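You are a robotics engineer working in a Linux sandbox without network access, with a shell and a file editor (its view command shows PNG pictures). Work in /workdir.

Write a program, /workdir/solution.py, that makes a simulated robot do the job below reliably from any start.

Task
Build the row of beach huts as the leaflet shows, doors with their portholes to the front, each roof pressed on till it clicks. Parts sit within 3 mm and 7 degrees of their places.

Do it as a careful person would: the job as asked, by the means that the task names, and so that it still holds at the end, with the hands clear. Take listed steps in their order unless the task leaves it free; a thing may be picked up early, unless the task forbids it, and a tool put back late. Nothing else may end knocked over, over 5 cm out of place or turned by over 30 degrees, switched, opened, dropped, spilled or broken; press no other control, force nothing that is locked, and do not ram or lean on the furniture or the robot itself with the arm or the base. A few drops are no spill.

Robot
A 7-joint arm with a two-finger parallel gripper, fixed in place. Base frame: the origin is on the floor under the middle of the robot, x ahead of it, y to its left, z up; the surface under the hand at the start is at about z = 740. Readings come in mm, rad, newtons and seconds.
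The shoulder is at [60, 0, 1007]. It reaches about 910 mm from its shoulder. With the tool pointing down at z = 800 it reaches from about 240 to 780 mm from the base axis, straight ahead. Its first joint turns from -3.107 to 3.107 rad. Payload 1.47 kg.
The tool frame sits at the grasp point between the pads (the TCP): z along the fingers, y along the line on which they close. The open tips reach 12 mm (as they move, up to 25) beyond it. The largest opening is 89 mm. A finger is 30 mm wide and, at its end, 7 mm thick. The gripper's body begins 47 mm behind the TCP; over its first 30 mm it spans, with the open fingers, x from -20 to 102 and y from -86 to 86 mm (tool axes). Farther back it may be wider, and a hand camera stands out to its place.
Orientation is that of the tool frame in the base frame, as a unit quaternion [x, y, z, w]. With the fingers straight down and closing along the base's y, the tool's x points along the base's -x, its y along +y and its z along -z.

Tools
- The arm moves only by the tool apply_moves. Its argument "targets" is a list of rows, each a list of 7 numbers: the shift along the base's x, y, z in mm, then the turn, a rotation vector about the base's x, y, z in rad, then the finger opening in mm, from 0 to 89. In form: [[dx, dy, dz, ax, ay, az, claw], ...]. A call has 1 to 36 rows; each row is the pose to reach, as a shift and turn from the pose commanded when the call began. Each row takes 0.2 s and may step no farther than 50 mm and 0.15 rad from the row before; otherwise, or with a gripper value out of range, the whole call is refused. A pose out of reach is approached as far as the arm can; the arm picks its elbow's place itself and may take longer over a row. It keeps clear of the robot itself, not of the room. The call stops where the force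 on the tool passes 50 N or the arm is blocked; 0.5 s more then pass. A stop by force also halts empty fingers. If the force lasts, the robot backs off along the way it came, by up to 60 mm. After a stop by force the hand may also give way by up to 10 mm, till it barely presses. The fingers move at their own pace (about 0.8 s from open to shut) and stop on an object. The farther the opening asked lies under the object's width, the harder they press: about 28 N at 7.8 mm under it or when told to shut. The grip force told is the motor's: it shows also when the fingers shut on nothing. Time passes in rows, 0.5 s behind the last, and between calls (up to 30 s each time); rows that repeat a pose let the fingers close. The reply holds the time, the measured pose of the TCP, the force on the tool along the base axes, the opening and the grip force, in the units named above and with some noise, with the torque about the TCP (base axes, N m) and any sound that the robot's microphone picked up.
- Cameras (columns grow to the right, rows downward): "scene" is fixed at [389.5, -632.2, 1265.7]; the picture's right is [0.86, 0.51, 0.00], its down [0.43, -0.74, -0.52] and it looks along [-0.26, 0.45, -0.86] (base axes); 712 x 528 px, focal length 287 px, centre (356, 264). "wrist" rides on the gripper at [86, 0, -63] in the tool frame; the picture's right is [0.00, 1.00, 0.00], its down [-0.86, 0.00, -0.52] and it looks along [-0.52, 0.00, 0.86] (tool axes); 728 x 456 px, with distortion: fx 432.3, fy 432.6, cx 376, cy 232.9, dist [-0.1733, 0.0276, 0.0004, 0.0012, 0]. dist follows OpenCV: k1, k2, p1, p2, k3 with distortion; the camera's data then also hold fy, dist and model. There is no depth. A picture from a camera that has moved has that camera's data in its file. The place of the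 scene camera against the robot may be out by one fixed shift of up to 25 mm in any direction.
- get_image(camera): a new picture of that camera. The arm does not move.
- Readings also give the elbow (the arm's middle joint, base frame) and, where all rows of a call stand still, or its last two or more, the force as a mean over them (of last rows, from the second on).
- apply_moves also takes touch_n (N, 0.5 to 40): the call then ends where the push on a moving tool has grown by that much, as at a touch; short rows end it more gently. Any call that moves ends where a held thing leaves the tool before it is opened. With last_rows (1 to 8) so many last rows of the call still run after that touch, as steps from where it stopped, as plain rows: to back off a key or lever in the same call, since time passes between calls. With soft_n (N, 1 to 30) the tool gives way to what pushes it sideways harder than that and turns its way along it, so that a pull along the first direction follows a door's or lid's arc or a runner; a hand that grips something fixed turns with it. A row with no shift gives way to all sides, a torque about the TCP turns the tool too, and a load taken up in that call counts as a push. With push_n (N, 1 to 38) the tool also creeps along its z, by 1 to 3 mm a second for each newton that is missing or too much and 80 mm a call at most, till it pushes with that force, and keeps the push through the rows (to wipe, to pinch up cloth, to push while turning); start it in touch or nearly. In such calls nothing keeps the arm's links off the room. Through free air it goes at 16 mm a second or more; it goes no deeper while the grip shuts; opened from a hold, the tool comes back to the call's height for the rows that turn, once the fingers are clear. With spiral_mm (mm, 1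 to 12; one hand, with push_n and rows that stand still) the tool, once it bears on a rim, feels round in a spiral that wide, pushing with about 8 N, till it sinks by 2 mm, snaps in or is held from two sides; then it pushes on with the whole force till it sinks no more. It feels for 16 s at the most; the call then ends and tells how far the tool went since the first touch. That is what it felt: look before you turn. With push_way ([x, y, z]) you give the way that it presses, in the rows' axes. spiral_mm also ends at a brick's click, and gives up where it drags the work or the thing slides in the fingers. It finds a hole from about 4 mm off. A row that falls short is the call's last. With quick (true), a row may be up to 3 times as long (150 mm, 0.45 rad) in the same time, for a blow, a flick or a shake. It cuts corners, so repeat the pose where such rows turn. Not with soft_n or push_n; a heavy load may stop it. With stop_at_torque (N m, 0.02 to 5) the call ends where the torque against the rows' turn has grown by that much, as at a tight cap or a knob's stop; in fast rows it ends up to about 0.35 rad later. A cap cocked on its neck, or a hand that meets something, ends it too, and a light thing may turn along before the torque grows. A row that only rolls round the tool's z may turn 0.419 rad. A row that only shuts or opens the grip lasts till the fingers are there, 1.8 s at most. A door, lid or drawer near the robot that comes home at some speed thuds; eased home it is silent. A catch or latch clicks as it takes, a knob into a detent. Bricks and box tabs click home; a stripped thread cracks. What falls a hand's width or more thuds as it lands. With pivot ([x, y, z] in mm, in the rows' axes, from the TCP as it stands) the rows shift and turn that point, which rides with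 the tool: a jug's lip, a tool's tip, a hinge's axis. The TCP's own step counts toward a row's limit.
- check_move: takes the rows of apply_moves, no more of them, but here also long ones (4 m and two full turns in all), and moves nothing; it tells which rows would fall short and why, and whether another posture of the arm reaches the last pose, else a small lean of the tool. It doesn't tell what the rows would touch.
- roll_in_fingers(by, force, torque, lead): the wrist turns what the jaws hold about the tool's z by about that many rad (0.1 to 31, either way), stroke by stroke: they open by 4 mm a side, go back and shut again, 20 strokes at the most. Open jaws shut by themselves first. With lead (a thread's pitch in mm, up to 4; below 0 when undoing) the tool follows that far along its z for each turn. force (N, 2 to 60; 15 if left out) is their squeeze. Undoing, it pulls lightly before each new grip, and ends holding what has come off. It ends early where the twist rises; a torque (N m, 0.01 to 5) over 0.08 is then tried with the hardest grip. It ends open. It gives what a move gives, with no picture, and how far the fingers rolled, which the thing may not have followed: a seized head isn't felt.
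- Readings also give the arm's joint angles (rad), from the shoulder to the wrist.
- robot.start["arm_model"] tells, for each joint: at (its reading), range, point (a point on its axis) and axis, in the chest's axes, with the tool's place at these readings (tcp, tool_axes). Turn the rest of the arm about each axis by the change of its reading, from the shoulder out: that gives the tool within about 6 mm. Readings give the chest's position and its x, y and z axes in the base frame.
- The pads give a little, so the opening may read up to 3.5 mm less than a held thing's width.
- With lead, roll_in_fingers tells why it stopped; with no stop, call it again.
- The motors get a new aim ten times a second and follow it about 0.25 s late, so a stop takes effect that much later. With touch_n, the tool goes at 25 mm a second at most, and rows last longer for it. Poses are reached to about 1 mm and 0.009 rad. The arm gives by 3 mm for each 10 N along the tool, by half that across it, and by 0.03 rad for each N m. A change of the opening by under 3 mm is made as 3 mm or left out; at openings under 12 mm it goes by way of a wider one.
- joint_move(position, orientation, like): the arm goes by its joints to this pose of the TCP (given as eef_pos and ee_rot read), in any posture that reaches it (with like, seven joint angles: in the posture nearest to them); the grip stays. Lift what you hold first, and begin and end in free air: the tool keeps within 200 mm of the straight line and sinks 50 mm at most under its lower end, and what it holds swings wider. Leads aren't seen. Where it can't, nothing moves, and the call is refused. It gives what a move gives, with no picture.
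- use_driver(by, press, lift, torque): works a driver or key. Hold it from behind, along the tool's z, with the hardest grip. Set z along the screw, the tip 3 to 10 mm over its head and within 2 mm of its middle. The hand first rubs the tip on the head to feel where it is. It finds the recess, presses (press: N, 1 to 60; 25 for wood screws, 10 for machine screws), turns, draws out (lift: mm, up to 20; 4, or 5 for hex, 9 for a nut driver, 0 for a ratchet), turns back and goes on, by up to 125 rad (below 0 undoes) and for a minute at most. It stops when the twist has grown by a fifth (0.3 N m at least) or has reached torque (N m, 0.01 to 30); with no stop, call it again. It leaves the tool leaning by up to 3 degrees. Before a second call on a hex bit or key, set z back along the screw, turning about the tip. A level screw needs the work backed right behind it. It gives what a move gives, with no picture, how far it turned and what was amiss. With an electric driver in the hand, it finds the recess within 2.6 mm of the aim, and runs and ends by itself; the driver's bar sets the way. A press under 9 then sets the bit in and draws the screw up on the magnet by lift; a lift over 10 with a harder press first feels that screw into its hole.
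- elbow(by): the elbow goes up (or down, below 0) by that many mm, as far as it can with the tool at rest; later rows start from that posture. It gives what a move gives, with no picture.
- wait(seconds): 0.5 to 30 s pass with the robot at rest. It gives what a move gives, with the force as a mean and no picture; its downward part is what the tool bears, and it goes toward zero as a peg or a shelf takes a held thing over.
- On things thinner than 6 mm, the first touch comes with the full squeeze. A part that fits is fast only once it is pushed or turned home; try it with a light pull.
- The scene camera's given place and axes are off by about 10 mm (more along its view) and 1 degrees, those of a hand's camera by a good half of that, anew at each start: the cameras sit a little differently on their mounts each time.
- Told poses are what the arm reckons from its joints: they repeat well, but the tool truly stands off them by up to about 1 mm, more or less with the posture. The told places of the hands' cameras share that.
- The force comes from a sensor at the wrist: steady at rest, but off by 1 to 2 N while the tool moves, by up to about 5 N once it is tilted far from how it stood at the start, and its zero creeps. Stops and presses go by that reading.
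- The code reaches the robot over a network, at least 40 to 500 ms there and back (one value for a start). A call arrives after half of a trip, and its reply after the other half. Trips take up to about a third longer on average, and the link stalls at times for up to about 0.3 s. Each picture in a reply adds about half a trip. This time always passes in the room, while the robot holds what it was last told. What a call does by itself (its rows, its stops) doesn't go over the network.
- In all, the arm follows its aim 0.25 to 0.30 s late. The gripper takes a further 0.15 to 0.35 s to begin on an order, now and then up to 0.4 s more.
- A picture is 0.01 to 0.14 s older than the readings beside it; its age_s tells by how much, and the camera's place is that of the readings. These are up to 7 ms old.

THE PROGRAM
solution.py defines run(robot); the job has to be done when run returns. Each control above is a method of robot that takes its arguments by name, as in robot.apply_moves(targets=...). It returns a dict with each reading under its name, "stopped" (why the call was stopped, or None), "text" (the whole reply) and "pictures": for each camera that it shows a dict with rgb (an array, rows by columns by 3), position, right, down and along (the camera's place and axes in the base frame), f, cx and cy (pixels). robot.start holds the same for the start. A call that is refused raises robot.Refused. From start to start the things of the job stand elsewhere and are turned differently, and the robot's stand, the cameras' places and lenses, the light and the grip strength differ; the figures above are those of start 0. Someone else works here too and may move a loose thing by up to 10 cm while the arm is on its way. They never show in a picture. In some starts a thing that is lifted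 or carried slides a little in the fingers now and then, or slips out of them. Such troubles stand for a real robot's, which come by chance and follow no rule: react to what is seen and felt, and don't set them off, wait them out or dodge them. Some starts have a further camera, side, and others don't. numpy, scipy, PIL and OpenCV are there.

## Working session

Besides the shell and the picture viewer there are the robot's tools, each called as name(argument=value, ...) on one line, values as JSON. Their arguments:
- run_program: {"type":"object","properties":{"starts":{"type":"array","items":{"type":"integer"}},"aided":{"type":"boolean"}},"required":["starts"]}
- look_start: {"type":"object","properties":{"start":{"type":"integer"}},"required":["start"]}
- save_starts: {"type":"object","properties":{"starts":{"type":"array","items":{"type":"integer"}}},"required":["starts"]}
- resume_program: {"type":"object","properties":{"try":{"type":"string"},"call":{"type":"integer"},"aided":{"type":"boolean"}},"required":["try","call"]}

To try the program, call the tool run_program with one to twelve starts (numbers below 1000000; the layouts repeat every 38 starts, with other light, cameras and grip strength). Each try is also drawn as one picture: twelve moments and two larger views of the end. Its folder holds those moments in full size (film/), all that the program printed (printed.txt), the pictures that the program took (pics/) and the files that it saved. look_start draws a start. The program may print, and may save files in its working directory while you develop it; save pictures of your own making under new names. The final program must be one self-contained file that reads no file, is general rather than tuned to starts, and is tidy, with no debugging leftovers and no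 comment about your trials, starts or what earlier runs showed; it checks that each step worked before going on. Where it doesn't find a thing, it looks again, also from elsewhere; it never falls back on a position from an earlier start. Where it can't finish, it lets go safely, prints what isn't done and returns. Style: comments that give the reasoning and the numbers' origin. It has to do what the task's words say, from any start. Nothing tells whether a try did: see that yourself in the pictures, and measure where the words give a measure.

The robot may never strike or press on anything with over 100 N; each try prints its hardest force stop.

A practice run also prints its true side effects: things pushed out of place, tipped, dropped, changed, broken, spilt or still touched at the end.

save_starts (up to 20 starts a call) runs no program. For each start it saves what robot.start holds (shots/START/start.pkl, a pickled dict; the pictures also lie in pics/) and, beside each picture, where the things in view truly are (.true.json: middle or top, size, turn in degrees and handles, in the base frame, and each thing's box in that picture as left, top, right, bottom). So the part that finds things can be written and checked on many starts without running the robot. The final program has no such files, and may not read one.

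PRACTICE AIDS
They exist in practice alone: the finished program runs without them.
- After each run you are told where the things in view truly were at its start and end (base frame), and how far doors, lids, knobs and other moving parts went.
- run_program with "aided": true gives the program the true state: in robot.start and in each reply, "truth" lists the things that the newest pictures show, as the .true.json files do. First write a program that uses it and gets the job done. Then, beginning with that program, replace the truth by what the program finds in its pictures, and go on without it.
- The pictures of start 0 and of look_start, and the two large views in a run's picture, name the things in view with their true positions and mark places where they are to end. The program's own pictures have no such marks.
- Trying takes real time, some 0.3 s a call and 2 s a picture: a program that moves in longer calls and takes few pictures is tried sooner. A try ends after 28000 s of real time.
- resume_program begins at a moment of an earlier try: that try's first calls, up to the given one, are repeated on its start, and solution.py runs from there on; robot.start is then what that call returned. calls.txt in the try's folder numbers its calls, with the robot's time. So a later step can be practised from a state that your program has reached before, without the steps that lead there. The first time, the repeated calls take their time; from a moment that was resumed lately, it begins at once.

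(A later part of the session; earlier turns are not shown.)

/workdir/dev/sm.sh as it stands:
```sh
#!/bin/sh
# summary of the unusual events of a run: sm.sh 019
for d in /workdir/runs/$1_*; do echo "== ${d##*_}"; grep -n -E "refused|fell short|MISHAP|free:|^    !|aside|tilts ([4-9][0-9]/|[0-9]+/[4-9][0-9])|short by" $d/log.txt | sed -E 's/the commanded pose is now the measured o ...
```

run_program(starts=[141,142,143,144,145])

```text
start 141: the program ran to its end; ended at 1288 s after 573 calls; force stops 0; side effects: none; picture: runs/026_start141/film.png
truly, at the start (base frame, mm): model beach middle [494.0, 259.0, 756.0], turned -92.0 degrees; red beach hut middle [443.0, 489.0, 774.0], turned -83.0 degrees; yellow hut door middle [495.0, 20.0, 775.0], turned -90.0 degrees; finial middle [300.0, 359.0, 760.0], turned 57.0 degrees; yellow beach hut middle [335.0, 654.0, 774.0], turned -83.0 degrees; blue hut door middle [555.0, 20.0, 775.0], turned -90.0 degrees; finial middle [430.0, -10.0, 770.0], turned -90.0 degrees; green beach hut middle [362.0, 488.0, 774.0], turned 88.0 degrees; red hut door middle [495.0, -50.0, 775.0], turned -90.0 degrees; finial middle [469.0, -23.0, 768.0], turned -126.0 degrees; blue beach hut middle [346.0, 566.0, 774.0], turned -83.0 degrees; green hut door middle [555.0, -50.0, 775.0], turned -90.0 degrees; finial middle [403.0, -92.0, 768.0], turned 68.0 degrees; rowing boat middle [310.0, 202.0, 751.0], turned 44.0 degrees; gull post middle [529.0, -18.0, 776.0], turned 100.0 degrees; parasol middle [462.0, -195.0, 778.0], turned 1.0 degrees
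truly, at the end (base frame, mm): model beach middle [494.0, 259.0, 756.0], turned -92.0 degrees; red beach hut middle [539.0, 368.0, 786.0], turned -92.0 degrees; yellow hut door middle [519.0, 369.0, 785.0], turned -92.0 degrees; finial middle [536.0, 294.0, 843.0], turned 39.0 degrees; yellow beach hut middle [536.0, 294.0, 786.0], turned -92.0 degrees; blue hut door middle [516.0, 295.0, 785.0], turned -92.0 degrees; finial middle [538.0, 368.0, 843.0], turned -14.0 degrees; green beach hut middle [532.0, 221.0, 786.0], turned -92.0 degrees; red hut door middle [513.0, 222.0, 785.0], turned -92.0 degrees; finial middle [529.0, 146.0, 843.0], turned -139.0 degrees; blue beach hut middle [529.0, 146.0, 786.0], turned -92.0 degrees; green hut door middle [510.0, 147.0, 785.0], turned -92.0 degrees; finial middle [532.0, 220.0, 843.0], turned 51.0 degrees; rowing boat middle [451.0, 356.0, 764.0], turned -92.0 degrees; gull post middle [442.0, 143.0, 779.0], turned -93.0 degrees; parasol middle [446.0, 216.0, 780.0], turned 27.0 degrees
The row of beach huts is built.

start 142: the program ran to its end; ended at 1488 s after 643 calls; force stops 0; side effects: none; picture: runs/026_start142/film.png
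truly, at the start (base frame, mm): model beach middle [491.0, -358.0, 756.0], turned -135.0 degrees; red beach hut middle [621.0, -131.0, 774.0], turned -41.0 degrees; yellow hut door middle [293.0, -477.0, 775.0], turned -135.0 degrees; finial middle [293.0, -523.0, 768.0], turned 45.0 degrees; yellow beach hut middle [694.0, 82.0, 774.0], turned 145.0 degrees; blue hut door middle [336.0, -520.0, 775.0], turned -135.0 degrees; finial middle [166.0, -483.0, 768.0], turned 127.0 degrees; green beach hut middle [553.0, -54.0, 774.0], turned -133.0 degrees; red hut door middle [244.0, -527.0, 775.0], turned -135.0 degrees; finial middle [170.0, -541.0, 768.0], turned -164.0 degrees; blue beach hut middle [613.0, 24.0, 774.0], turned -133.0 degrees; green hut door middle [286.0, -569.0, 775.0], turned -135.0 degrees; finial middle [245.0, -477.0, 768.0], turned 7.0 degrees; rowing boat middle [250.0, -253.0, 751.0], turned 177.0 degrees; gull post middle [336.0, -627.0, 747.0], turned -132.0 degrees; parasol middle [134.0, -587.0, 778.0], turned 76.0 degrees
truly, at the end (base frame, mm): model beach middle [491.0, -358.0, 756.0], turned -135.0 degrees; red beach hut middle [598.0, -309.0, 786.0], turned -136.0 degrees; yellow hut door middle [584.0, -295.0, 785.0], turned -135.0 degrees; finial middle [493.0, -413.0, 843.0], turned 57.0 degrees; yellow beach hut middle [546.0, -360.0, 786.0], turned -135.0 degrees; blue hut door middle [531.0, -347.0, 785.0], turned -135.0 degrees; finial middle [598.0, -308.0, 843.0], turned 147.0 degrees; green beach hut middle [493.0, -413.0, 786.0], turned -136.0 degrees; red hut door middle [480.0, -398.0, 785.0], turned -136.0 degrees; finial middle [441.0, -465.0, 843.0], turned -135.0 degrees; blue beach hut middle [440.0,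 -465.0, 786.0], turned -135.0 degrees; green hut door middle [426.0, -450.0, 785.0], turned -135.0 degrees; finial middle [546.0, -360.0, 843.0], turned 49.0 degrees; rowing boat middle [526.0, -258.0, 764.0], turned -135.0 degrees; gull post middle [374.0, -408.0, 779.0], turned -136.0 degrees; parasol middle [427.0, -356.0, 780.0], turned 104.0 degrees
gull: it didn't stay as it was set down.
The row of beach huts is built.

start 143: the program ran to its end; ended at 2412 s after 919 calls; force stops 0; side effects: none; picture: runs/026_start143/film.png
truly, at the start (base frame, mm): model beach middle [452.0, -318.0, 756.0], turned -133.0 degrees; red beach hut middle [583.0, -130.0, 774.0], turned -139.0 degrees; yellow hut door middle [293.0, -477.0, 775.0], turned -135.0 degrees; finial middle [276.0, -225.0, 760.0], turned -71.0 degrees; yellow beach hut middle [657.0, 52.0, 774.0], turned -139.0 degrees; blue hut door middle [336.0, -520.0, 775.0], turned -135.0 degrees; finial middle [223.0, -495.0, 768.0], turned -101.0 degrees; green beach hut middle [525.0, -65.0, 774.0], turned -139.0 degrees; red hut door middle [244.0, -527.0, 775.0], turned -135.0 degrees; finial middle [188.0, -556.0, 754.0], turned -135.0 degrees; blue beach hut middle [591.0, -7.0, 774.0], turned -139.0 degrees; green hut door middle [286.0, -569.0, 775.0], turned -135.0 degrees; finial middle [177.0, -454.0, 768.0], turned -89.0 degrees; rowing boat middle [252.0, -679.0, 753.0], turned 13.0 degrees; gull post middle [304.0, -648.0, 768.0], turned 23.0 degrees; parasol middle [131.0, -677.0, 770.0], turned 29.0 degrees
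truly, at the end (base frame, mm): model beach middle [452.0, -318.0, 756.0], turned -133.0 degrees; red beach hut middle [557.0, -263.0, 786.0], turned -132.0 degrees; yellow hut door middle [542.0, -250.0, 785.0], turned -132.0 degrees; finial middle [520.0, -280.0, 766.0], turned -129.0 degrees; yellow beach hut middle [507.0, -317.0, 786.0], turned -133.0 degrees; blue hut door middle [491.0, -304.0, 785.0], turned -132.0 degrees; finial middle [507.0, -317.0, 843.0], turned -95.0 degrees; green beach hut middle [456.0, -372.0, 786.0], turned -132.0 degrees; red hut door middle [441.0, -358.0, 785.0], turned -132.0 degrees; finial middle [456.0, -372.0, 843.0], turned -69.0 degrees; blue beach hut middle [406.0, -426.0, 786.0], turned -133.0 degrees; green hut door middle [392.0, -412.0, 785.0], turned -133.0 degrees; finial middle [557.0, -264.0, 843.0], turned -49.0 degrees; rowing boat middle [482.0, -216.0, 764.0], turned -133.0 degrees; gull post middle [337.0, -373.0, 779.0], turned -133.0 degrees; parasol middle [387.0, -319.0, 780.0], turned 47.0 degrees
finial: it slipped out of the fingers.
buoy: it slipped out of the fingers.
boat: the fingers didn't close on it.
boat: the fingers didn't close on it.
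Not done: finial on the roof on the blue hut.

start 144: the program ran to its end; ended at 1384 s after 656 calls; force stops 0; side effects: none; picture: runs/026_start144/film.png
truly, at the start (base frame, mm): model beach middle [416.0, -356.0, 756.0], turned -136.0 degrees; red beach hut middle [493.0, -129.0, 774.0], turned -98.0 degrees; yellow hut door middle [223.0, -477.0, 775.0], turned -135.0 degrees; yellow beach hut middle [563.0, 77.0, 774.0], turned -131.0 degrees; blue hut door middle [265.0, -520.0, 775.0], turned -135.0 degrees; green beach hut middle [448.0, -56.0, 774.0], turned -131.0 degrees; red hut door middle [173.0, -527.0, 775.0], turned -135.0 degrees; blue beach hut middle [506.0, 11.0, 774.0], turned -131.0 degrees; green hut door middle [216.0, -569.0, 775.0], turned -135.0 degrees; rowing boat middle [89.0, -389.0, 761.0], turned -74.0 degrees; gull post middle [129.0, -296.0, 768.0], turned 146.0 degrees; parasol middle [18.0, -590.0, 770.0], turned -153.0 degrees; hut roof middle [556.0, -50.0, 762.0], turned 42.0 degrees; hut roof middle [695.0, -36.0, 762.0], turned -131.0 degrees; hut roof middle [638.0, -103.0, 762.0], turned -131.0 degrees; hut roof middle [580.0, -170.0, 762.0], turned -131.0 degrees
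truly, at the end (base frame, mm): model beach middle [416.0, -356.0, 756.0], turned -136.0 degrees; red beach hut middle [524.0, -307.0, 786.0], turned -136.0 degrees; yellow hut door middle [511.0, -292.0, 785.0], turned -136.0 degrees; finial middle [418.0, -410.0, 843.0], turned 22.0 degrees; yellow beach hut middle [470.0, -359.0, 786.0], turned -136.0 degrees; blue hut door middle [456.0, -345.0, 785.0], turned -135.0 degrees; finial middle [524.0, -307.0, 843.0], turned -96.0 degrees; green beach hut middle [418.0, -410.0, 786.0], turned -136.0 degrees; red hut door middle [404.0, -396.0, 785.0], turned -136.0 degrees; finial middle [471.0, -358.0, 843.0], turned 33.0 degrees; blue beach hut middle [364.0, -462.0, 786.0], turned -136.0 degrees; green hut door middle [350.0, -447.0, 785.0], turned -136.0 degrees; finial middle [365.0, -462.0, 843.0], turned 29.0 degrees; rowing boat middle [452.0, -256.0, 764.0], turned -136.0 degrees; gull post middle [299.0, -404.0, 779.0], turned -135.0 degrees; parasol middle [352.0, -353.0, 780.0], turned -136.0 degrees
roof: it slipped out of the fingers.
The row of beach huts is built.

start 145: the program ran to its end; ended at 1356 s after 648 calls; force stops 0; side effects: none; picture: runs/026_start145/film.png
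truly, at the start (base frame, mm): model beach middle [477.0, -406.0, 756.0], turned -127.0 degrees; red beach hut middle [609.0, -180.0, 774.0], turned -141.0 degrees; yellow hut door middle [290.0, -546.0, 775.0], turned -138.0 degrees; finial middle [48.0, -614.0, 760.0], turned 146.0 degrees; yellow beach hut middle [691.0, -2.0, 774.0], turned -141.0 degrees; blue hut door middle [330.0, -590.0, 775.0], turned -138.0 degrees; finial middle [224.0, -518.0, 770.0], turned -138.0 degrees; green beach hut middle [548.0, -125.0, 774.0], turned 118.0 degrees; red hut door middle [238.0, -593.0, 775.0], turned -138.0 degrees; finial middle [175.0, -521.0, 754.0], turned 43.0 degrees; blue beach hut middle [623.0, -57.0, 774.0], turned -141.0 degrees; green hut door middle [278.0, -637.0, 775.0], turned -138.0 degrees; finial middle [158.0, -604.0, 768.0], turned -140.0 degrees; rowing boat middle [67.0, -476.0, 751.0], turned 180.0 degrees; gull post middle [118.0, -751.0, 768.0], turned -161.0 degrees; parasol middle [175.0, -700.0, 778.0], turned 86.0 degrees
truly, at the end (base frame, mm): model beach middle [477.0, -406.0, 756.0], turned -127.0 degrees; red beach hut middle [575.0, -342.0, 786.0], turned -127.0 degrees; yellow hut door middle [560.0, -330.0, 785.0], turned -127.0 degrees; finial middle [575.0, -342.0, 843.0], turned -174.0 degrees; yellow beach hut middle [531.0, -401.0, 786.0], turned -127.0 degrees; blue hut door middle [515.0, -388.0, 785.0], turned -127.0 degrees; finial middle [531.0, -401.0, 843.0], turned -76.0 degrees; green beach hut middle [487.0, -460.0, 786.0], turned -127.0 degrees; red hut door middle [471.0, -448.0, 785.0], turned -127.0 degrees; finial middle [442.0, -519.0, 843.0], turned -12.0 degrees; blue beach hut middle [442.0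, -519.0, 786.0], turned -127.0 degrees; green hut door middle [426.0, -507.0, 785.0], turned -127.0 degrees; finial middle [487.0, -460.0, 843.0], turned -93.0 degrees; rowing boat middle [496.0, -302.0, 764.0], turned -127.0 degrees; gull post middle [368.0, -472.0, 779.0], turned -128.0 degrees; parasol middle [412.0, -413.0, 780.0], turned 53.0 degrees
The row of beach huts is built.
```

```bash
cd /workdir; sh dev/sm.sh 026 | cut -c1-150 | grep -v refused; n=$(grep -n "finial: it slipped" runs/026_start143/log.txt | cut -d: -f1); sed -n "$((n-6)),\$p" runs/026_start143/log.txt | grep -v "refused\|shows\|held\|host\|tap\|in: " | uniq -c | cut -c1-140 | sed 's/  */ /g' | head -70
```

```text
== start141
== start142
254:gull aside gull: cost 1.4 tilts 0/0 w14.0 rise 0 call 552
259:gull aside gull: cost 7.7 tilts 50/40 w14.0 rise 0 call 573
264: MISHAP gull: it didn't stay as it was set down call 597
== start143
164: ! stopped in row 14: the held thing left the tool; ['heard: thud'] [-0.9 -0.3 0.4] 4.4 380
165: MISHAP finial: it slipped out of the fingers call 380
201:finial green hut aside finial: cost 0.7 tilts 0/0 w13.0 rise 0 call 465
206:finial green hut: cost 6.9 tilts 60/30 w13.0 rise 6 call 486
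250: ! stopped in row 8: the held thing left the tool; [] [-0.3 -0.2 0.6] 24.0 700
251: MISHAP buoy: it slipped out of the fingers call 700
292:boat aside boat: cost 0.8 tilts 0/0 w58.7 rise 0 call 794
295: MISHAP boat: the fingers didn't close on it call 805
297:boat aside boat: cost 1.5 tilts 3/0 w58.7 rise 0 call 813
299: ! stopped in row 3: the held thing left the tool; [] [ 0.3 -0.1 0.1] 51.6 821
301: MISHAP boat: the fingers didn't close on it call 823
303:boat aside boat: cost 1.8 tilts 7/10 w23.2 rise 0 call 830
308:boat aside boat: cost 6.8 tilts 47/40 w58.7 rise 0 call 851
== start144
127: ! stopped in row 11: the held thing left the tool; ['heard: thud'] [0.1 0.4 0.2] 48.4 309
128: MISHAP roof: it slipped out of the fingers call 309
266:buoy: cost 6.2 tilts 40/40 w32.4 rise 0 call 571
277:boat aside boat: cost 2.1 tilts 7/20 w26.6 rise 0 call 596
== start145
207:finial blue hut aside finial: cost 0.8 tilts 0/0 w13.0 rise 0 call 454
212:finial blue hut: cost 6.9 tilts 60/30 w13.0 rise 6 call 474
260:gull aside gull: cost 5.0 tilts 30/30 w14.0 rise 0 call 581
 1 seen roof [-0.1 -0.2 1. ] [ 0.2 -0.3 -0.1] 2.3 0.70
 1 sits [-0.2 -0.1 1. ] [ 0.2 -0.3 -0.1]
 1 finial on the roof on the red hut: cost 1.4 tilts 10/10 w13.0 rise 4 call 369 view 83
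 1 seen finial [ 0.1 -0.2 0.4] [ 0. 0. -3.4] 2.9 0.58
 1 grip 12.8 13.0 [-0.7 -0.2 0.9] [-0.3 0. 0.3]
 1 MISHAP finial: it slipped out of the fingers call 380 view 85
 1 beach [-0.9 -0.7 1.1] 0.45
 4 missing finial
 1 found finial [-74. 25. 5.] 90 0.2 0.35
 1 missing
 1 finial on the roof on the red hut: cost 1.2 tilts 0/0 w13.0 rise 3 call 414 view 100
 1 seen finial [-0.2 -0.5 0.2] [-0. 0. 5.] 2.6 0.60
 1 grip 12.8 13.0 [-0.1 -0.4 0.8] [-0.3 -0.2 -0.1]
 1 beach [ 0.2 -0. 0.1] 0.42
 1 beach [0.3 0. 0.4] 0.44
 1 seen finial [ 0.4 -0.2 0. ] [-0. -0. -1.4] 0.6 0.43
 1 sits [ 0.1 -0.4 0. ] [-0. 0.2 0. ]
 1 finial on the roof on the yellow hut: cost 0.9 tilts 0/0 w13.0 rise 3 call 437 view 105
 1 seen finial [ 0. -0.4 0.4] [-0. -0. -0.1] 2.6 0.60
 1 grip 12.8 13.0 [-0.5 -0.1 0.4] [ 0.1 0.4 -0.1]
 1 beach [-0.3 0.1 -0.6] 0.47
 1 beach [ 0.2 -0.4 0.1] 0.47
 1 seen finial [-0. 0.5 0. ] [-0. -0. -1.6] -0.0 0.42
 1 sits [-0. 0.5 0. ] [ 0.1 0.1 -0. ]
 1 finial on the roof on the green hut aside finial: cost 0.7 tilts 0/0 w13.0 rise 0 call 465 view 110
 1 seen finial [-0.2 0.4 -0.2] [-0. -0. -0.7] 2.6 0.45
 1 grip 12.8 13.0 [-0.5 -0.1 0.3] [ 0.1 -0.3 -0.1]
 1 seen finial [ 0.2 0.7 -0. ] [0. 0. 0.2] 2.6 0.57
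 1 finial on the roof on the green hut: cost 6.9 tilts 60/30 w13.0 rise 6 call 486 view 114
 1 seen finial [-0.2 0.2 -0.3] [ 0. 0. -0.] 2.1 0.46
 1 grip 12.8 13.0 [-0.2 -0.4 0.1] [-0.3 0.4 0.7]
 1 beach [0.2 0.2 0. ] 0.43
 1 beach [-0. 0. 0.] 0.44
 1 seen finial [0.4 0.5 0. ] [0. 0. 8.] 1.3 0.53
 1 sits [-0.1 -0.6 0. ] [ 0. -0. 0.]
 24 missing finial
 1 buoy: cost 0.9 tilts 0/0 w32.4 rise 0 call 686 view 191
 1 seen buoy [ 0.3 -0.2 0.9] [ 0. 0. -0.1] 2.6 0.65
 1 grip 32.4 32.4 [-0.6 -0.2 0.5] [0.4 0.2 0.1]
 1 MISHAP buoy: it slipped out of the fingers call 700 view 193
 1 beach [ 0.1 0.1 -0.2] 0.42
 1 found buoy [ 23. -50. 4.] 0 2.6 0.66
 1 missing finial
 1 found finial [123. 61. 18.] 0 -0.5 0.47
 1 missing
 1 buoy: cost 2.1 tilts 0/0 w32.4 rise 0 call 715 view 199
 1 seen buoy [ 0.1 -0.1 -0. ] [-0. 0. -0.1] 2.7 0.67
 1 grip 32.4 32.4 [-0.2 -0.2 0.3] [-0.1 -0.2 0.6]
 1 beach [-0.2 -0. -0.4] 0.38
 1 beach [ 0.2 -0. -0. ] 0.36
 1 seen buoy [0.5 0.1 0.1] [-0. -0. 0.4] 2.7 0.68
 1 sits [ 0.5 -0.3 0.1] [-0. -0. 0.]
 1 parasol: cost 0.3 tilts 0/0 w40.0 rise 0 call 740 view 204
 1 seen parasol [0.3 0.2 0.3] [ 0.1 -0. -0.2] 2.6 0.62
 1 grip 38.8 40.0 [-0.6 -0.5 0.7] [ 0.2 -0.3 0.1]
 1 beach [ 0.3 -0.3 0.4] 0.46
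 1 beach [-0. -0. -0.] 0.40
 1 seen parasol [ 0.1 -0.5 0.4] [ 0.1 0.1 -0. ] 2.7 0.63
 1 sits [-0.3 -0.4 0.4] [ 0.1 0.1 -0. ]
 1 gull: cost 2.5 tilts 20/20 w14.0 rise 0 call 764 view 209
 1 seen gull [0.1 0.1 0.3] [-0. -0. -0.5] 2.6 0.34
 1 grip 14.0 14.0 [-0.1 0.2 0.7] [-0. 0.2 -0.4]
 1 beach [-0.4 0.2 0.7] 0.41
 1 beach [-0.1 0.1 -0.4] 0.38
 1 seen gull [-1.2 -1.9 0. ] [ 0. 0. -0.3] 0.5 0.30
 1 beach [ 0.5 0.2 -0.1] 0.42
 1 seen gull [ 0.1 -0.5 -0.9] [-0. 0. 0.] 1.5 0.30
 1 sits [ 0.6 -0.2 -0.8] [-0. 0. -0.2]
 1 boat aside boat: cost 0.8 tilts 0/0 w58.7 rise 0 call 794 view 217
 1 seen boat [-0.1 0.3 0.6] [ 1.1 -2.5 0.5] 2.7 0.54
```

```bash
cd /workdir && wc -l src/*.py && ls runs | tail -12 && cat dev/sm.sh && cat dev/mk.sh
```

```text
   168 src/a_geom.py
   228 src/b_kit.py
   230 src/c_see.py
   293 src/d_find.py
   245 src/e_arm.py
   186 src/f_room.py
   298 src/g_survey.py
   256 src/h_plan.py
   248 src/i_build.py
   240 src/j_job.py
  2392 total
023_start134
024_start126
025_start135
025_start137
025_start138
025_start139
025_start140
026_start141
026_start142
026_start143
026_start144
026_start145
#!/bin/sh
# summary of the unusual events of a run: sm.sh 019
for d in /workdir/runs/$1_*; do echo "== ${d##*_}"; grep -n -E "refused|fell short|MISHAP|free:|^    !|aside|tilts ([4-9][0-9]/|[0-9]+/[4-9][0-9])|short by" $d/log.txt | sed -E 's/the commanded pose is now the measured one//; s/ on the (roof on the )?/ /; s/ view [0-9]+//; s/ +/ /g' | cut -c1-${2:-130}; done
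#!/bin/bash
# usage: mk.sh [final]
cd /workdir
python3 - "$1" <<'PY'
import glob,re,sys
s="\n\n\n".join(open(f).read().strip("\n") for f in sorted(glob.glob("src/[a-z]_*.py")))+"\n"
if sys.argv[1]=="final":
    s="".join(l for l in s.splitlines(True) if not l.rstrip().endswith("#D"))
s=re.sub(r"\n{4,}","\n\n\n",s)
open("solution.py","w").write(s)
PY
python3 -m py_compile solution.py && wc -l solution.py
```

```bash
cd /workdir && cat src/j_job.py
```

```text
# ----------------------------------------------------------------------------------------
# The job
# ----------------------------------------------------------------------------------------


class Builder:
    """Works through the leaflet's steps."""

    TRIES = 12    # moves for one step; a part that lies badly may take four of them to be stood up

    def __init__(self, robot):
        self.room = Room(robot)
        self.arm, self.survey = self.room.arm, Survey(self.room)
        self.hand = Hand(self.room, self.survey)
        self.steps = []

    def build(self):
        """Builds the model, and goes over it once more if the inspection finds fault."""
        leaflet = stages(*self.survey.bearings())
        self.steps = [step for stage in leaflet for step in stage]
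        self.survey.take_stock()
        for _ in range(2):
            for stage in leaflet:
                self.work(stage)
            if self.inspect():
                break

    def due(self, stage):
        """The steps of a stage that are still open and have something to sit on."""
        return [s for s in stage if not s.body and s.tries < self.TRIES and (not s.host or s.host.body)]

    def work(self, stage):
        """Does a stage. Parts that aren't found or can't be taken are looked for anew, twice."""
        for again in range(3):
            if again and self.due(stage):
                for part in [p for p in self.room.loose if any(step.takes(p) for step in self.due(stage))]:
                    self.survey.forget(part)
                self.survey.search(Survey.NEAR + Survey.FAR)
            while self.advance(stage):
                pass

    def goals(self, step):
        """The poses in which a part sits right, one for each of its turns that look alike."""
        seat, folds = (step.host.body if step.host else self.room.beach).T @ step.seat, KINDS[step.kind].folds
        return [seat @ pose(turn=2 * math.pi * i / folds * EZ) for i in range(folds)]

    def seat_of(self, step, part):
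        """The goal at which a part is seen to sit, well within the task's 3 mm and 7 degrees; or None."""
        goal = min(self.goals(step), key=lambda goal: norm(turn_between(goal, part.T)))
        turn = swing(EZ, part.T[:3, 2]) if KINDS[step.kind].round else turn_between(goal, part.T)
        off = part.middle - part.at(goal).middle
        log("    sits", (off @ goal[:3, :3]).round(1), (turn / DEG).round(1)) if norm(off) < 30 else None #D
        return goal if norm(off) < 2.3 and norm(turn) < 5.5 * DEG else None

    def choose(self, steps):
        """The next move as (step, plan, whether it only sets the part down elsewhere), or None."""
        room = self.room
        pairs = [(step, Planner(room, part)) for part in room.loose
                 for step in [s for s in steps if s.takes(part)][:1]]
        pairs.sort(key=lambda pair: (not room.on_beach(pair[1].part), pair[0].tries, steps.index(pair[0])))
        # What has fallen on the beach and what is easy to get at go first, which makes room for the rest.
        for limit in (2.6, 4.5, 7.5):
            for step, planner in pairs:
                plan = planner.plan(self.goals(step), KINDS[step.kind].drop, limit)
                if plan:
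                    return step, plan, False
        for step, planner in pairs:
            plan = planner.aside()
            # An awkward plan is better than setting a part aside once more without standing it up.
            if not plan or step.parked and plan.goal[2, 2] < planner.part.T[2, 2] + 0.3:
                direct = planner.plan(self.goals(step), KINDS[step.kind].drop, 12)
                if direct:
                    return step, direct, False
            if plan:
                return step, plan, True
        # What can't be got at may be hemmed in by another part.
        for step, planner in pairs:
            for other in sorted(room.loose, key=lambda p: norm(p.middle - planner.part.middle))[1:4]:
                plan = norm(other.middle - planner.part.middle) < 90 and Planner(room, other).aside()
                if plan:
                    return step, plan, True
        return None

    def advance(self, stage):
        """Moves one part on; tells whether there may be more to do in this stage."""
        steps = self.due(stage)
        for step, part in itertools.product(steps, self.room.loose):
            if step.takes(part) and self.accept(step, part):
                return True
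        move = steps and self.choose(steps)
        if not move:
            return False
        step, plan, aside = move
        step.tries, step.parked = step.tries + 1, aside
        log(f"{step}{' aside ' + str(plan.part) if aside else ''}: cost {plan.cost:.1f} tilts {math.acos(-plan.pick.T[2,2].clip(-1,1))/DEG:.0f}/{math.acos(-plan.place.T[2,2].clip(-1,1))/DEG:.0f} w{plan.grasp.width} rise {plan.rise:.0f} call {CALLS[0]} view {len(LOG)}") #D
        try:
            if self.hand.pick(plan):
                self.hand.set_aside(plan) if aside else self.place(step, plan)
        except Mishap as mishap:
            print(f"{plan.part}: {mishap}.")
            log(f"  MISHAP {plan.part}: {mishap} call {CALLS[0]} view {len(LOG)}") #D
            self.room.shunned += [plan.pick.T, plan.place.T]
            self.hand.free()
            self.arm.claw = self.arm.opening
            self.arm.shift(30 * EZ, 10)
            self.arm.claw = OPEN
            self.survey.review(self.hand.trouble)
        return True

    def sight(self, step, plan):
        """Fits the held part and its seat in one picture, so that the arm's own errors cancel,
        and plans anew on that. Tells also whether the beach was still where it had been."""
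        view, held = self.hand.look()
        still = self.survey.check_beach([view], [held, *filter(self.room.on_beach, self.room.loose)])
        if still and step.host:    # it has half a millimetre of play on its own seat
            host = step.host.body
            others = [body for body in self.room.built if body is not host]
            old = host.middle #D
            met = refine(host, [view], others + [held], (0.5, 0.5, 0.1, 0.001, 0.001, 0.01), (4, 3))
            log("    host", (host.middle - old).round(1), f"{met:.2f}", len(host.edges[1])) #D
            if met < 0.15 and len(host.edges[1]) > 60:    # with fewer edges it is hidden
                raise Mishap(f"the {host} isn't as it was built")
        goals = sorted(self.goals(step), key=lambda goal: norm(turn_between(goal, plan.goal)))
        # A plan that is under way isn't dropped for a hair's breadth: the last stretch goes by touch.
        for margin, choice in ((0, goals[:1]), (-0.8, goals[:1]), (0, goals)):
            plan = self.hand.planner(margin).plan(choice, KINDS[step.kind].drop)
            if plan:
                return plan, still
        raise Mishap("it can't be put in as it is held")

    def line_up(self, step, plan):
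        """Sights the part from high over its seat and then from 5 mm, and again while the aim changes."""
        room, arm, depth, close = self.room, self.arm, KINDS[step.kind].depth, False
        for _ in range(7):
            mouth = shifted(plan.place.T, (depth - plan.rise) * EZ)
            if close:
                self.hand.carry(arm.line(pose(np.r_[mouth[:2, 3], arm.aim[2, 3]], mouth[:3, :3])))
                if arm.creep(shifted(mouth, 5 * EZ), 25):
                    arm.shift(5 * EZ)
                self.hand.carry(None)
            else:
                self.hand.carry(not room.travel(shifted(mouth, 35 * EZ), plan.postures[1]))
            last, (plan, still) = plan, self.sight(step, plan)
            change = norm((plan.goal @ plan.grasp.H - last.goal @ last.grasp.H)[:3, 3])
            change += 30 * norm(turn_between(plan.place.T, last.place.T))
            if still and close and change < 2.5:
                return plan
            if close and change > 6:
                self.hand.carry(arm.shift(25 * EZ))
            close = still and change <= 6
        raise Mishap("it couldn't be lined up")

    def place(self, step, plan):
        """Puts the held part in its seat and sees that it sits right."""
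        room, arm, hand, depth = self.room, self.arm, self.hand, KINDS[step.kind].depth
        hand.trouble, clicks = plan.goal[:3, 3], arm.clicks
        for ring in (1, 2, 3):
            plan = self.line_up(step, plan)
            # A roof meets its catch half way down its plug.
            if hand.insert(plan.place.T, depth - plan.rise, ring, depth / 2 * (step.kind == "roof")):
                break
            hand.carry(arm.line(shifted(arm.aim, (plan.place.T[2, 3] + depth + 15 - arm.aim[2, 3]) * EZ), 5))
        else:
            raise Mishap("it didn't go in")
        part = hand.let_go(plan.place.opening, plan.place.way, plan.goal)
        if step.kind == "roof":
            step.clicked = arm.clicks > clicks or hand.press(part)
        # One view may mistake the part's distance, so views from all round have the last word.
        if self.survey.confirm(part, [room.view()]) and self.accept(step, part):
            return
        part.T, views = plan.goal, self.survey.around(plan.goal[:3, 3], 230)
        if not (views and self.survey.check_beach(views, [part]) and self.survey.confirm(part, views)
                and self.accept(step, part)):
            raise Mishap("it doesn't sit right")

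    def accept(self, step, part):
        """Counts a step as done if this part is seen to sit right, and a roof has clicked."""
        goal = self.seat_of(step, part)
        if goal is None:
            return False
        if step.kind == "roof" and not step.clicked:
            step.clicked = self.hand.press(part.at(goal))
            if not step.clicked:
                return False
        if not KINDS[step.kind].round:
            part.T = goal
        else:
            part.T = pose(goal[:3, 3], heading(part.T[:3, 0]) * EZ)
        self.room.loose.remove(part)
        self.room.built.append(part)
        step.body = part
        return True

    def inspect(self):
        """Looks the whole model over; a part that isn't there any more is to be done again."""
        room, survey, sound = self.room, self.survey, True
        self.arm.claw = OPEN
        views = [survey.look((x, 0, 35), turn, 270, 12) for x, turn in ((-70, -20), (0, 20), (70, -20), (70, 20))]
        views = [view for view in views if view]
        if not views or not survey.check_beach(views, room.loose):
            return False
        for step in reversed(self.steps):
            # What bears another part is vouched for by that one; a roof also locks the door in.
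            part, vouchers = step.body, (step, step.host) if step.kind == "door" else (step,)
            if not part or any(other.body and other.host in vouchers and other is not step for other in self.steps):
                continue
            if not survey.shows(part, views) and not survey.shows(part, survey.around(part.middle, 230)):
                print(f"{step}: it is no longer in its place.")
                room.built.remove(part)
                survey.missing.append(part)
                step.body, sound = None, False
                survey.review(part.middle)
        return sound

    def finish(self):
        """Lets go of what may be held and lifts the hand well clear."""
        room, arm = self.room, self.arm
        self.hand.free()
        arm.claw = arm.opening
        arm.shift(np.clip(room.table + 260 - arm.T[2, 3], 0, 200) * EZ)


def run(robot):
    np.set_printoptions(precision=2, suppress=True) #D
    import pickle #D
    for name in ("apply_moves", "joint_move", "get_image", "wait"): #D
        def counted(f=getattr(robot, name), **k): #D
            r = f(**k); CALLS[0] += 1; return r #D
        setattr(robot, name, counted) #D
    builder = Builder(robot)
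    try:
        builder.build()
    except (GiveUp, robot.Refused) as reason:
        print(f"Stopped: {reason}.")
    finally:
        pickle.dump(LOG, open("views.pkl", "wb")); import resource; log("peak MB", resource.getrusage(0).ru_maxrss // 1024, "cpu", round(resource.getrusage(0).ru_utime)) #D
        builder.finish()
    undone = [str(step) for step in builder.steps if not step.body] if builder.steps else ["anything"]
    print(f"Not done: {'; '.join(undone)}." if undone else "The row of beach huts is built.")
```

```bash
cd /workdir && cat src/h_plan.py
```

```text
# ----------------------------------------------------------------------------------------
# Choosing a grasp that suits both where a part lies and where it is to go
# ----------------------------------------------------------------------------------------

HOVER = 45.0    # mm from which the hand comes in to a part, and to which it backs off


def lean_cost(down):
    """The cost of a tool whose z has this downward share: nothing when upright, 1 at 30 degrees."""
    return (np.arccos(np.clip(down, -1, 1)) / (30 * DEG)) ** 1.5


class Grasp:
    """The tool's pose H in a part's frame, the width between the pads, and a cost.

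    least is the least opening that may be read once it is held: the pads give by up to 3.5 mm.
    """

    def __init__(self, H, width, cost, least=None):
        self.H, self.width, self.cost, self.least = H, width, cost, least or width - 3.6


def grasps(part, goals):
    """The ways to lay the pads on a part with the tool not far from upright at either end; best first."""
    kind, down, found = KINDS[part.kind], -part.T[2, :3], []
    downs, floor = np.array([-goal[2, :3] for goal in goals]), (part.shape.all @ down).max()
    for rank, hold in enumerate(kind.holds):
        if kind.round:    # the first line across it is the level one
            angles = kind.flats if len(kind.flats) else heading(down) / DEG + np.arange(90, 450, 15)
            spins = [pose(turn=a * DEG * EZ) for a in angles]
            sides = [(apply(S, hold.axis), apply(S, hold.patch)) for S in spins]
        else:
            sides = [(hold.axis, hold.patch), (-hold.axis, hold.patch)]
        for (y, patch), tilt in itertools.product(sides, range(0, 360, 10)):
            z = apply(pose(turn=tilt * DEG * y), EY if y[2] else -EZ)
            if min(z @ down, (downs @ z).max()) < -0.05:
                continue
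            R = np.array([np.cross(y, z), y, z]).T
            (u, v, w), slope = (patch @ R).T, down @ R
            base = 0.5 * rank + lean_cost(z @ down) + lean_cost((downs @ z).max())
            for aside in (0, 4, -4, 8, -8, 11, -11):
                # A finger's lowest corner stays 1.2 mm over what the part stands on.
                middle = u.mean() + aside
                corner = slope[:2] @ (middle, v[0]) + abs(slope[:2]) @ (15, hold.width / 2 + 7)
                deepest = (floor - 1.2 - corner) / max(slope[2], 0.01)
                for tip in np.unique(np.minimum(w.max() + np.array([3, 1.5, 0, -2, -4, -7, -10, -14]), deepest)):
                    # The rubber covers a finger but for 1.5 mm round its rim.
                    share = ((abs(u - middle) < 13.5) & (w < tip - 1.4)).mean() / min(1, 27 / max(np.ptp(u), 1))
                    if share > 0.3:
                        cost = base + 4 * max(0, 1 - share) ** 1.5 + 0.05 * abs(aside) + 0.02 * max(tip - w.max(), 0)
                        found.append(Grasp(pose(R @ (middle, v[0], tip - tip_reach(hold.width)), R), hold.width, cost))
    return sorted(found, key=lambda grasp: grasp.cost)


def scoops(part):
    """Grasps from straight above that take no heed of a part's faces, for one that lies hemmed in.

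    The pads turn it as they close, so these serve only to bring it into the open.
    """
    points, found = apply(part.T, part.shape.skin) - part.middle, []
    low = points[:, 2].min()
    for yaw, aside, share in itertools.product(range(0, 360, 10), (0, 4, -4, 8, -8, 12, -12), (0, 0.3, 0.6)):
        R = pointing_down(yaw * DEG)
        across = (points @ R[:, 1])[abs(points @ R[:, 0] - aside) < 18]
        width = max(round(np.ptp(across)), 10)
        if width < OPEN - 12:
            # The tips come farther down as the fingers close, and stay 1.2 mm over the ground then.
            height = (1 - share) * (low + 1.2) + tip_reach(0)
            T = pose(part.middle + R @ (aside, (across.min() + across.max()) / 2, -height), R)
            found.append(Grasp(inverse(part.T) @ T, width, 0.12 * abs(aside) + 2 * share + width / 40, 4.4))
    return sorted(found, key=lambda grasp: grasp.cost)


class Berth:
    """The hand round a part: its pose, its opening, the way back from there, and the arm's postures."""

    def __init__(self, T, opening, way, cost, postures=()):
        self.T, self.opening, self.way, self.cost, self.postures = T, opening, way, cost, postures

    def back(self, by=HOVER):
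        return shifted(self.T, by * self.way)


class Plan:
    """One move of a part: the grasp, the berths at either end, and the arm's postures for them."""

    def __init__(self, part, grasp, pick, goal, place, postures, cost):
        self.part, self.grasp, self.pick, self.goal, self.place = part, grasp, pick, goal, place
        self.postures, self.cost = postures, cost
        self.rise = (place.T - goal @ grasp.H)[2, 3]    # how far short of the goal the part is let go


class Planner:
    """Plans for one part in the room as it stands, with at least margin mm round the hand.

    A grasp is given if the part is in the hand already.
    """

    def __init__(self, room, part, grasp=None, margin=0.7):
        self.room, self.part, self.grasp, self.margin, self.known = room, part, grasp, margin, {}
        self.others = [body for body in room.bodies if body is not part]

    def _gap(self, solids):
        floor = (solids[..., 2] - solids[..., 3]).min(-1) - self.room.table
        return np.minimum(clearance(solids, self.others, 6.0), floor)

    def berth(self, T, width, P):
        """The best berth at the tool's pose T with the part at P, or None."""
        part, shut = self.part.at(P), moved(T, hand_balls(width))
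        if self._gap(shut) < self.margin or not self.grasp and clearance(shut, [part], 1.0) < -1.5:
            return None
        options, side = [], T[:3, 1]
        ways = [unit(EZ - side[2] * side)] + [-T[:3, 2]] * int(T[2, 2] > -0.98)
        # The pads stand 6 mm off the part where there is room for that, else 3.5.
        for way, (play, cost) in itertools.product(ways, ((6, 0), (3.5, 0.4))):
            hand = moved(T, hand_balls(width + 2 * play))
            path = np.array([hand + np.r_[s * way, 0] for s in (0, 4, 10, 18, 28, HOVER)])
            gaps = self._gap(path)
            if min(gaps[0], gaps[1:].min() - 0.5, clearance(path, [part], 3.0).min() - 0.8) > self.margin:
                cost += 0.35 * max(0, 4.5 - gaps[1:].min()) ** 2
                options.append(Berth(T, width + 2 * play, way, cost))
                if cost < 0.4:
                    break
        return min(options, key=lambda berth: berth.cost, default=None)

    def _postures(self, T):
        """Postures for T; they change little with a small shift, so each is worked out once."""
        key = tuple(np.r_[(T[:3, 3] / 12).round(), (T[:3, 1:3] * 25).round().ravel()])
            room = self.room
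            clear = (p for p in room.arm.kinematics.postures(T) if room.room_at([], None, [p[1]]) > 12)
            self.known[key] = list(itertools.islice(clear, 4))

    def reachable(self, T, width, P):
        """A berth with the arm's postures for it, or None."""
        postures = self._postures(T)
        berth = postures and self.berth(T, width, P)
        if not berth:
            return None
        berth.postures = postures
        berth.cost += 0.6 * sum(norm((S - T)[:3, 3]) < 25 and norm(turn_between(S, T)) < 0.3
                                for S in self.room.shunned)
        return berth

    def setting(self, grasp, goal, drop):
        """The berth in which the part is let go: at the goal, or where the fingers are in the way
        as little above it as will do."""
        T = goal @ grasp.H
        key = (grasp.width, *(T[:3] * (30, 30, 30, 2)).round().ravel())
            self.known[key] = None
            if T[2, 2] < 0.05 and self._postures(T):
                rises, hand = np.arange(0, drop + 0.5), moved(T, hand_balls(grasp.width))
                clear = self._gap(np.array([hand + (0, 0, rise, 0) for rise in rises])) > self.margin + (rises > 0)
                up = rises[clear.argmax()] * EZ
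                berth = self.known[key] = self.reachable(shifted(T, up), grasp.width, shifted(goal, up))
                if berth:
                    berth.cost += up[2] / max(drop, 1)

    def plan(self, goals, drop=0, limit=14.0, rough=False):
        """The cheapest way to take the part to one of the goals, or None."""
        best, arm = None, self.room.arm
        for grasp in [self.grasp] if self.grasp else scoops(self.part) if rough else grasps(self.part, goals):
            if grasp.cost >= limit:
                break
            if self.grasp:
                pick = Berth(arm.T, arm.opening, EZ, 0, [(0, arm.joints)])
            else:
                pick = self.reachable(self.part.T @ grasp.H, grasp.width, self.part.T)
            if not pick or grasp.cost + pick.cost + pick.postures[0][0] >= limit:
                continue
            least = lean_cost(max(-(goal @ grasp.H)[2, 2] for goal in goals))
            for goal in goals:
                cost = grasp.cost + pick.cost + lean_cost(-(goal @ grasp.H)[2, 2]) - least
                place = cost < limit and self.setting(grasp, goal, drop)
                for (a, p), (b, q) in itertools.product(pick.postures, place.postures if place else ()):
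                    # Turning the last joint costs little; a change of the wrist's posture swings the part.
                    total = cost + place.cost + a + b + abs(p - q) @ (0, 0, 0.3, 0, 0.3, 0.1, 0.08)
                    if total < limit:
                        best, limit = Plan(self.part, grasp, pick, goal, place, (p, q), total), total - 0.15
        return best

    def aside(self):
        """A plan that leaves the part in the open and as near upright as one move can, or None."""
        kind = KINDS[self.part.kind]
        for low, high in ((0, 1), (60, 100), (100, 181)):
            leans = [lean for lean in kind.rests + kind.mishaps if low <= norm(np.array(lean)) < high]
            # What stands on a thin peg would topple.
            if leans and (low or self.part.kind not in ("finial", "parasol")):
                plan = self._parking(leans)
                if plan:
                    return plan
        leans = [swing(self.part.T[2, :3], EZ) / DEG]
        return self._parking(leans, 15) or self._parking(leans, 15, True)

    def _spots(self):
        """Three places on the trays' bare felt, far from other things and easy to reach."""
        room = self.room
        spots = np.vstack([apply(tray.T, grid((80, 80), 20).reshape(-1, 3)) for tray in room.trays])
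        things = [body for body in self.others if body not in room.trays]
        flat = np.array([min(tray.distance(spot + grid((40, 40), 10).reshape(-1, 3) + 3 * EZ).min()
                             for tray in room.trays) > 0 for spot in spots])
        worth = clearance(balls(spots + 8 * EZ, 0)[:, None], things, 110.0) - 1000 * ~flat
        worth -= 0.3 * abs(norm((spots - room.arm.kinematics.shoulder)[:, :2]) - 480)
        for _ in range(3):
            spot = spots[worth.argmax()]
            worth -= 200 * (norm(spots - spot) < 70)
            yield spot

    def _parking(self, leans, drop=0, rough=False):
        """A plan that sets the part down on a tray in one of these leans, or None."""
        shape, things = self.part.shape, [body for body in self.others if body not in self.room.trays]
        for spot in self._spots():
            goals = []
            for lean, yaw in itertools.product(leans, range(0, 360, 30)):
                R = (pose(turn=yaw * DEG * EZ) @ pose(turn=np.array(lean) * DEG))[:3, :3]
                goal = pose(np.r_[spot[:2] - (R @ shape.middle)[:2], spot[2] - (shape.all @ R[2]).min()], R)
                # A lying part is left with its top towards the robot, the side from which it is taken next.
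                handy = abs(R[2, 2]) > 0.5 or R[:2, 2] @ unit(spot[:2]) < -0.45
                if handy and clearance(balls(apply(goal, shape.skin), 0), things) > 6:
                    goals.append(goal)
            plan = goals and self.plan(goals, drop, rough=rough)
            if plan:
                return plan
        return None


class Step:
    """One part of the model: its kind, its colour, the step it sits on (None: the beach) and where."""

    def __init__(self, kind, at, host=None, colour=""):
        self.kind, self.seat, self.host, self.colour = kind, pose(at), host, colour
        self.body, self.tries, self.parked, self.clicked = None, 0, False, False

    def takes(self, part):
        return (part.kind, part.colour) == (self.kind, self.colour)

    def __str__(self):
        return f"{self.colour} {self.kind}".strip() + (f" on the {self.host}" if self.host else "")


def stages(huts, doors):
    """The leaflet's steps in their order, given its colours from left to right."""
    # The seats follow from the models: the plinths, a hut's door slot, its top, a roof's ridge, the sockets.
    huts = [Step("hut", (x, 40.15, 0), None, colour) for x, colour in zip(HUT_X, huts)]
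    doors = [Step("door", (0, -20.1, 0), hut, colour) for hut, colour in zip(huts, doors)]
    roofs = [Step("roof", (0, 0, 52), hut) for hut in huts]
    finials = [Step("finial", (0, 0, 22), roof) for roof in roofs]
    # The low things go first, so that the tall ones aren't in the hand's way.
    extras = [Step("boat", (-95, -47, 0.3)), Step("buoy", (-22, -47, 0)),
              Step("parasol", (45, -47, 0)), Step("gull", (115, -47, 0))]
    return [huts, doors, roofs, finials, extras]
```

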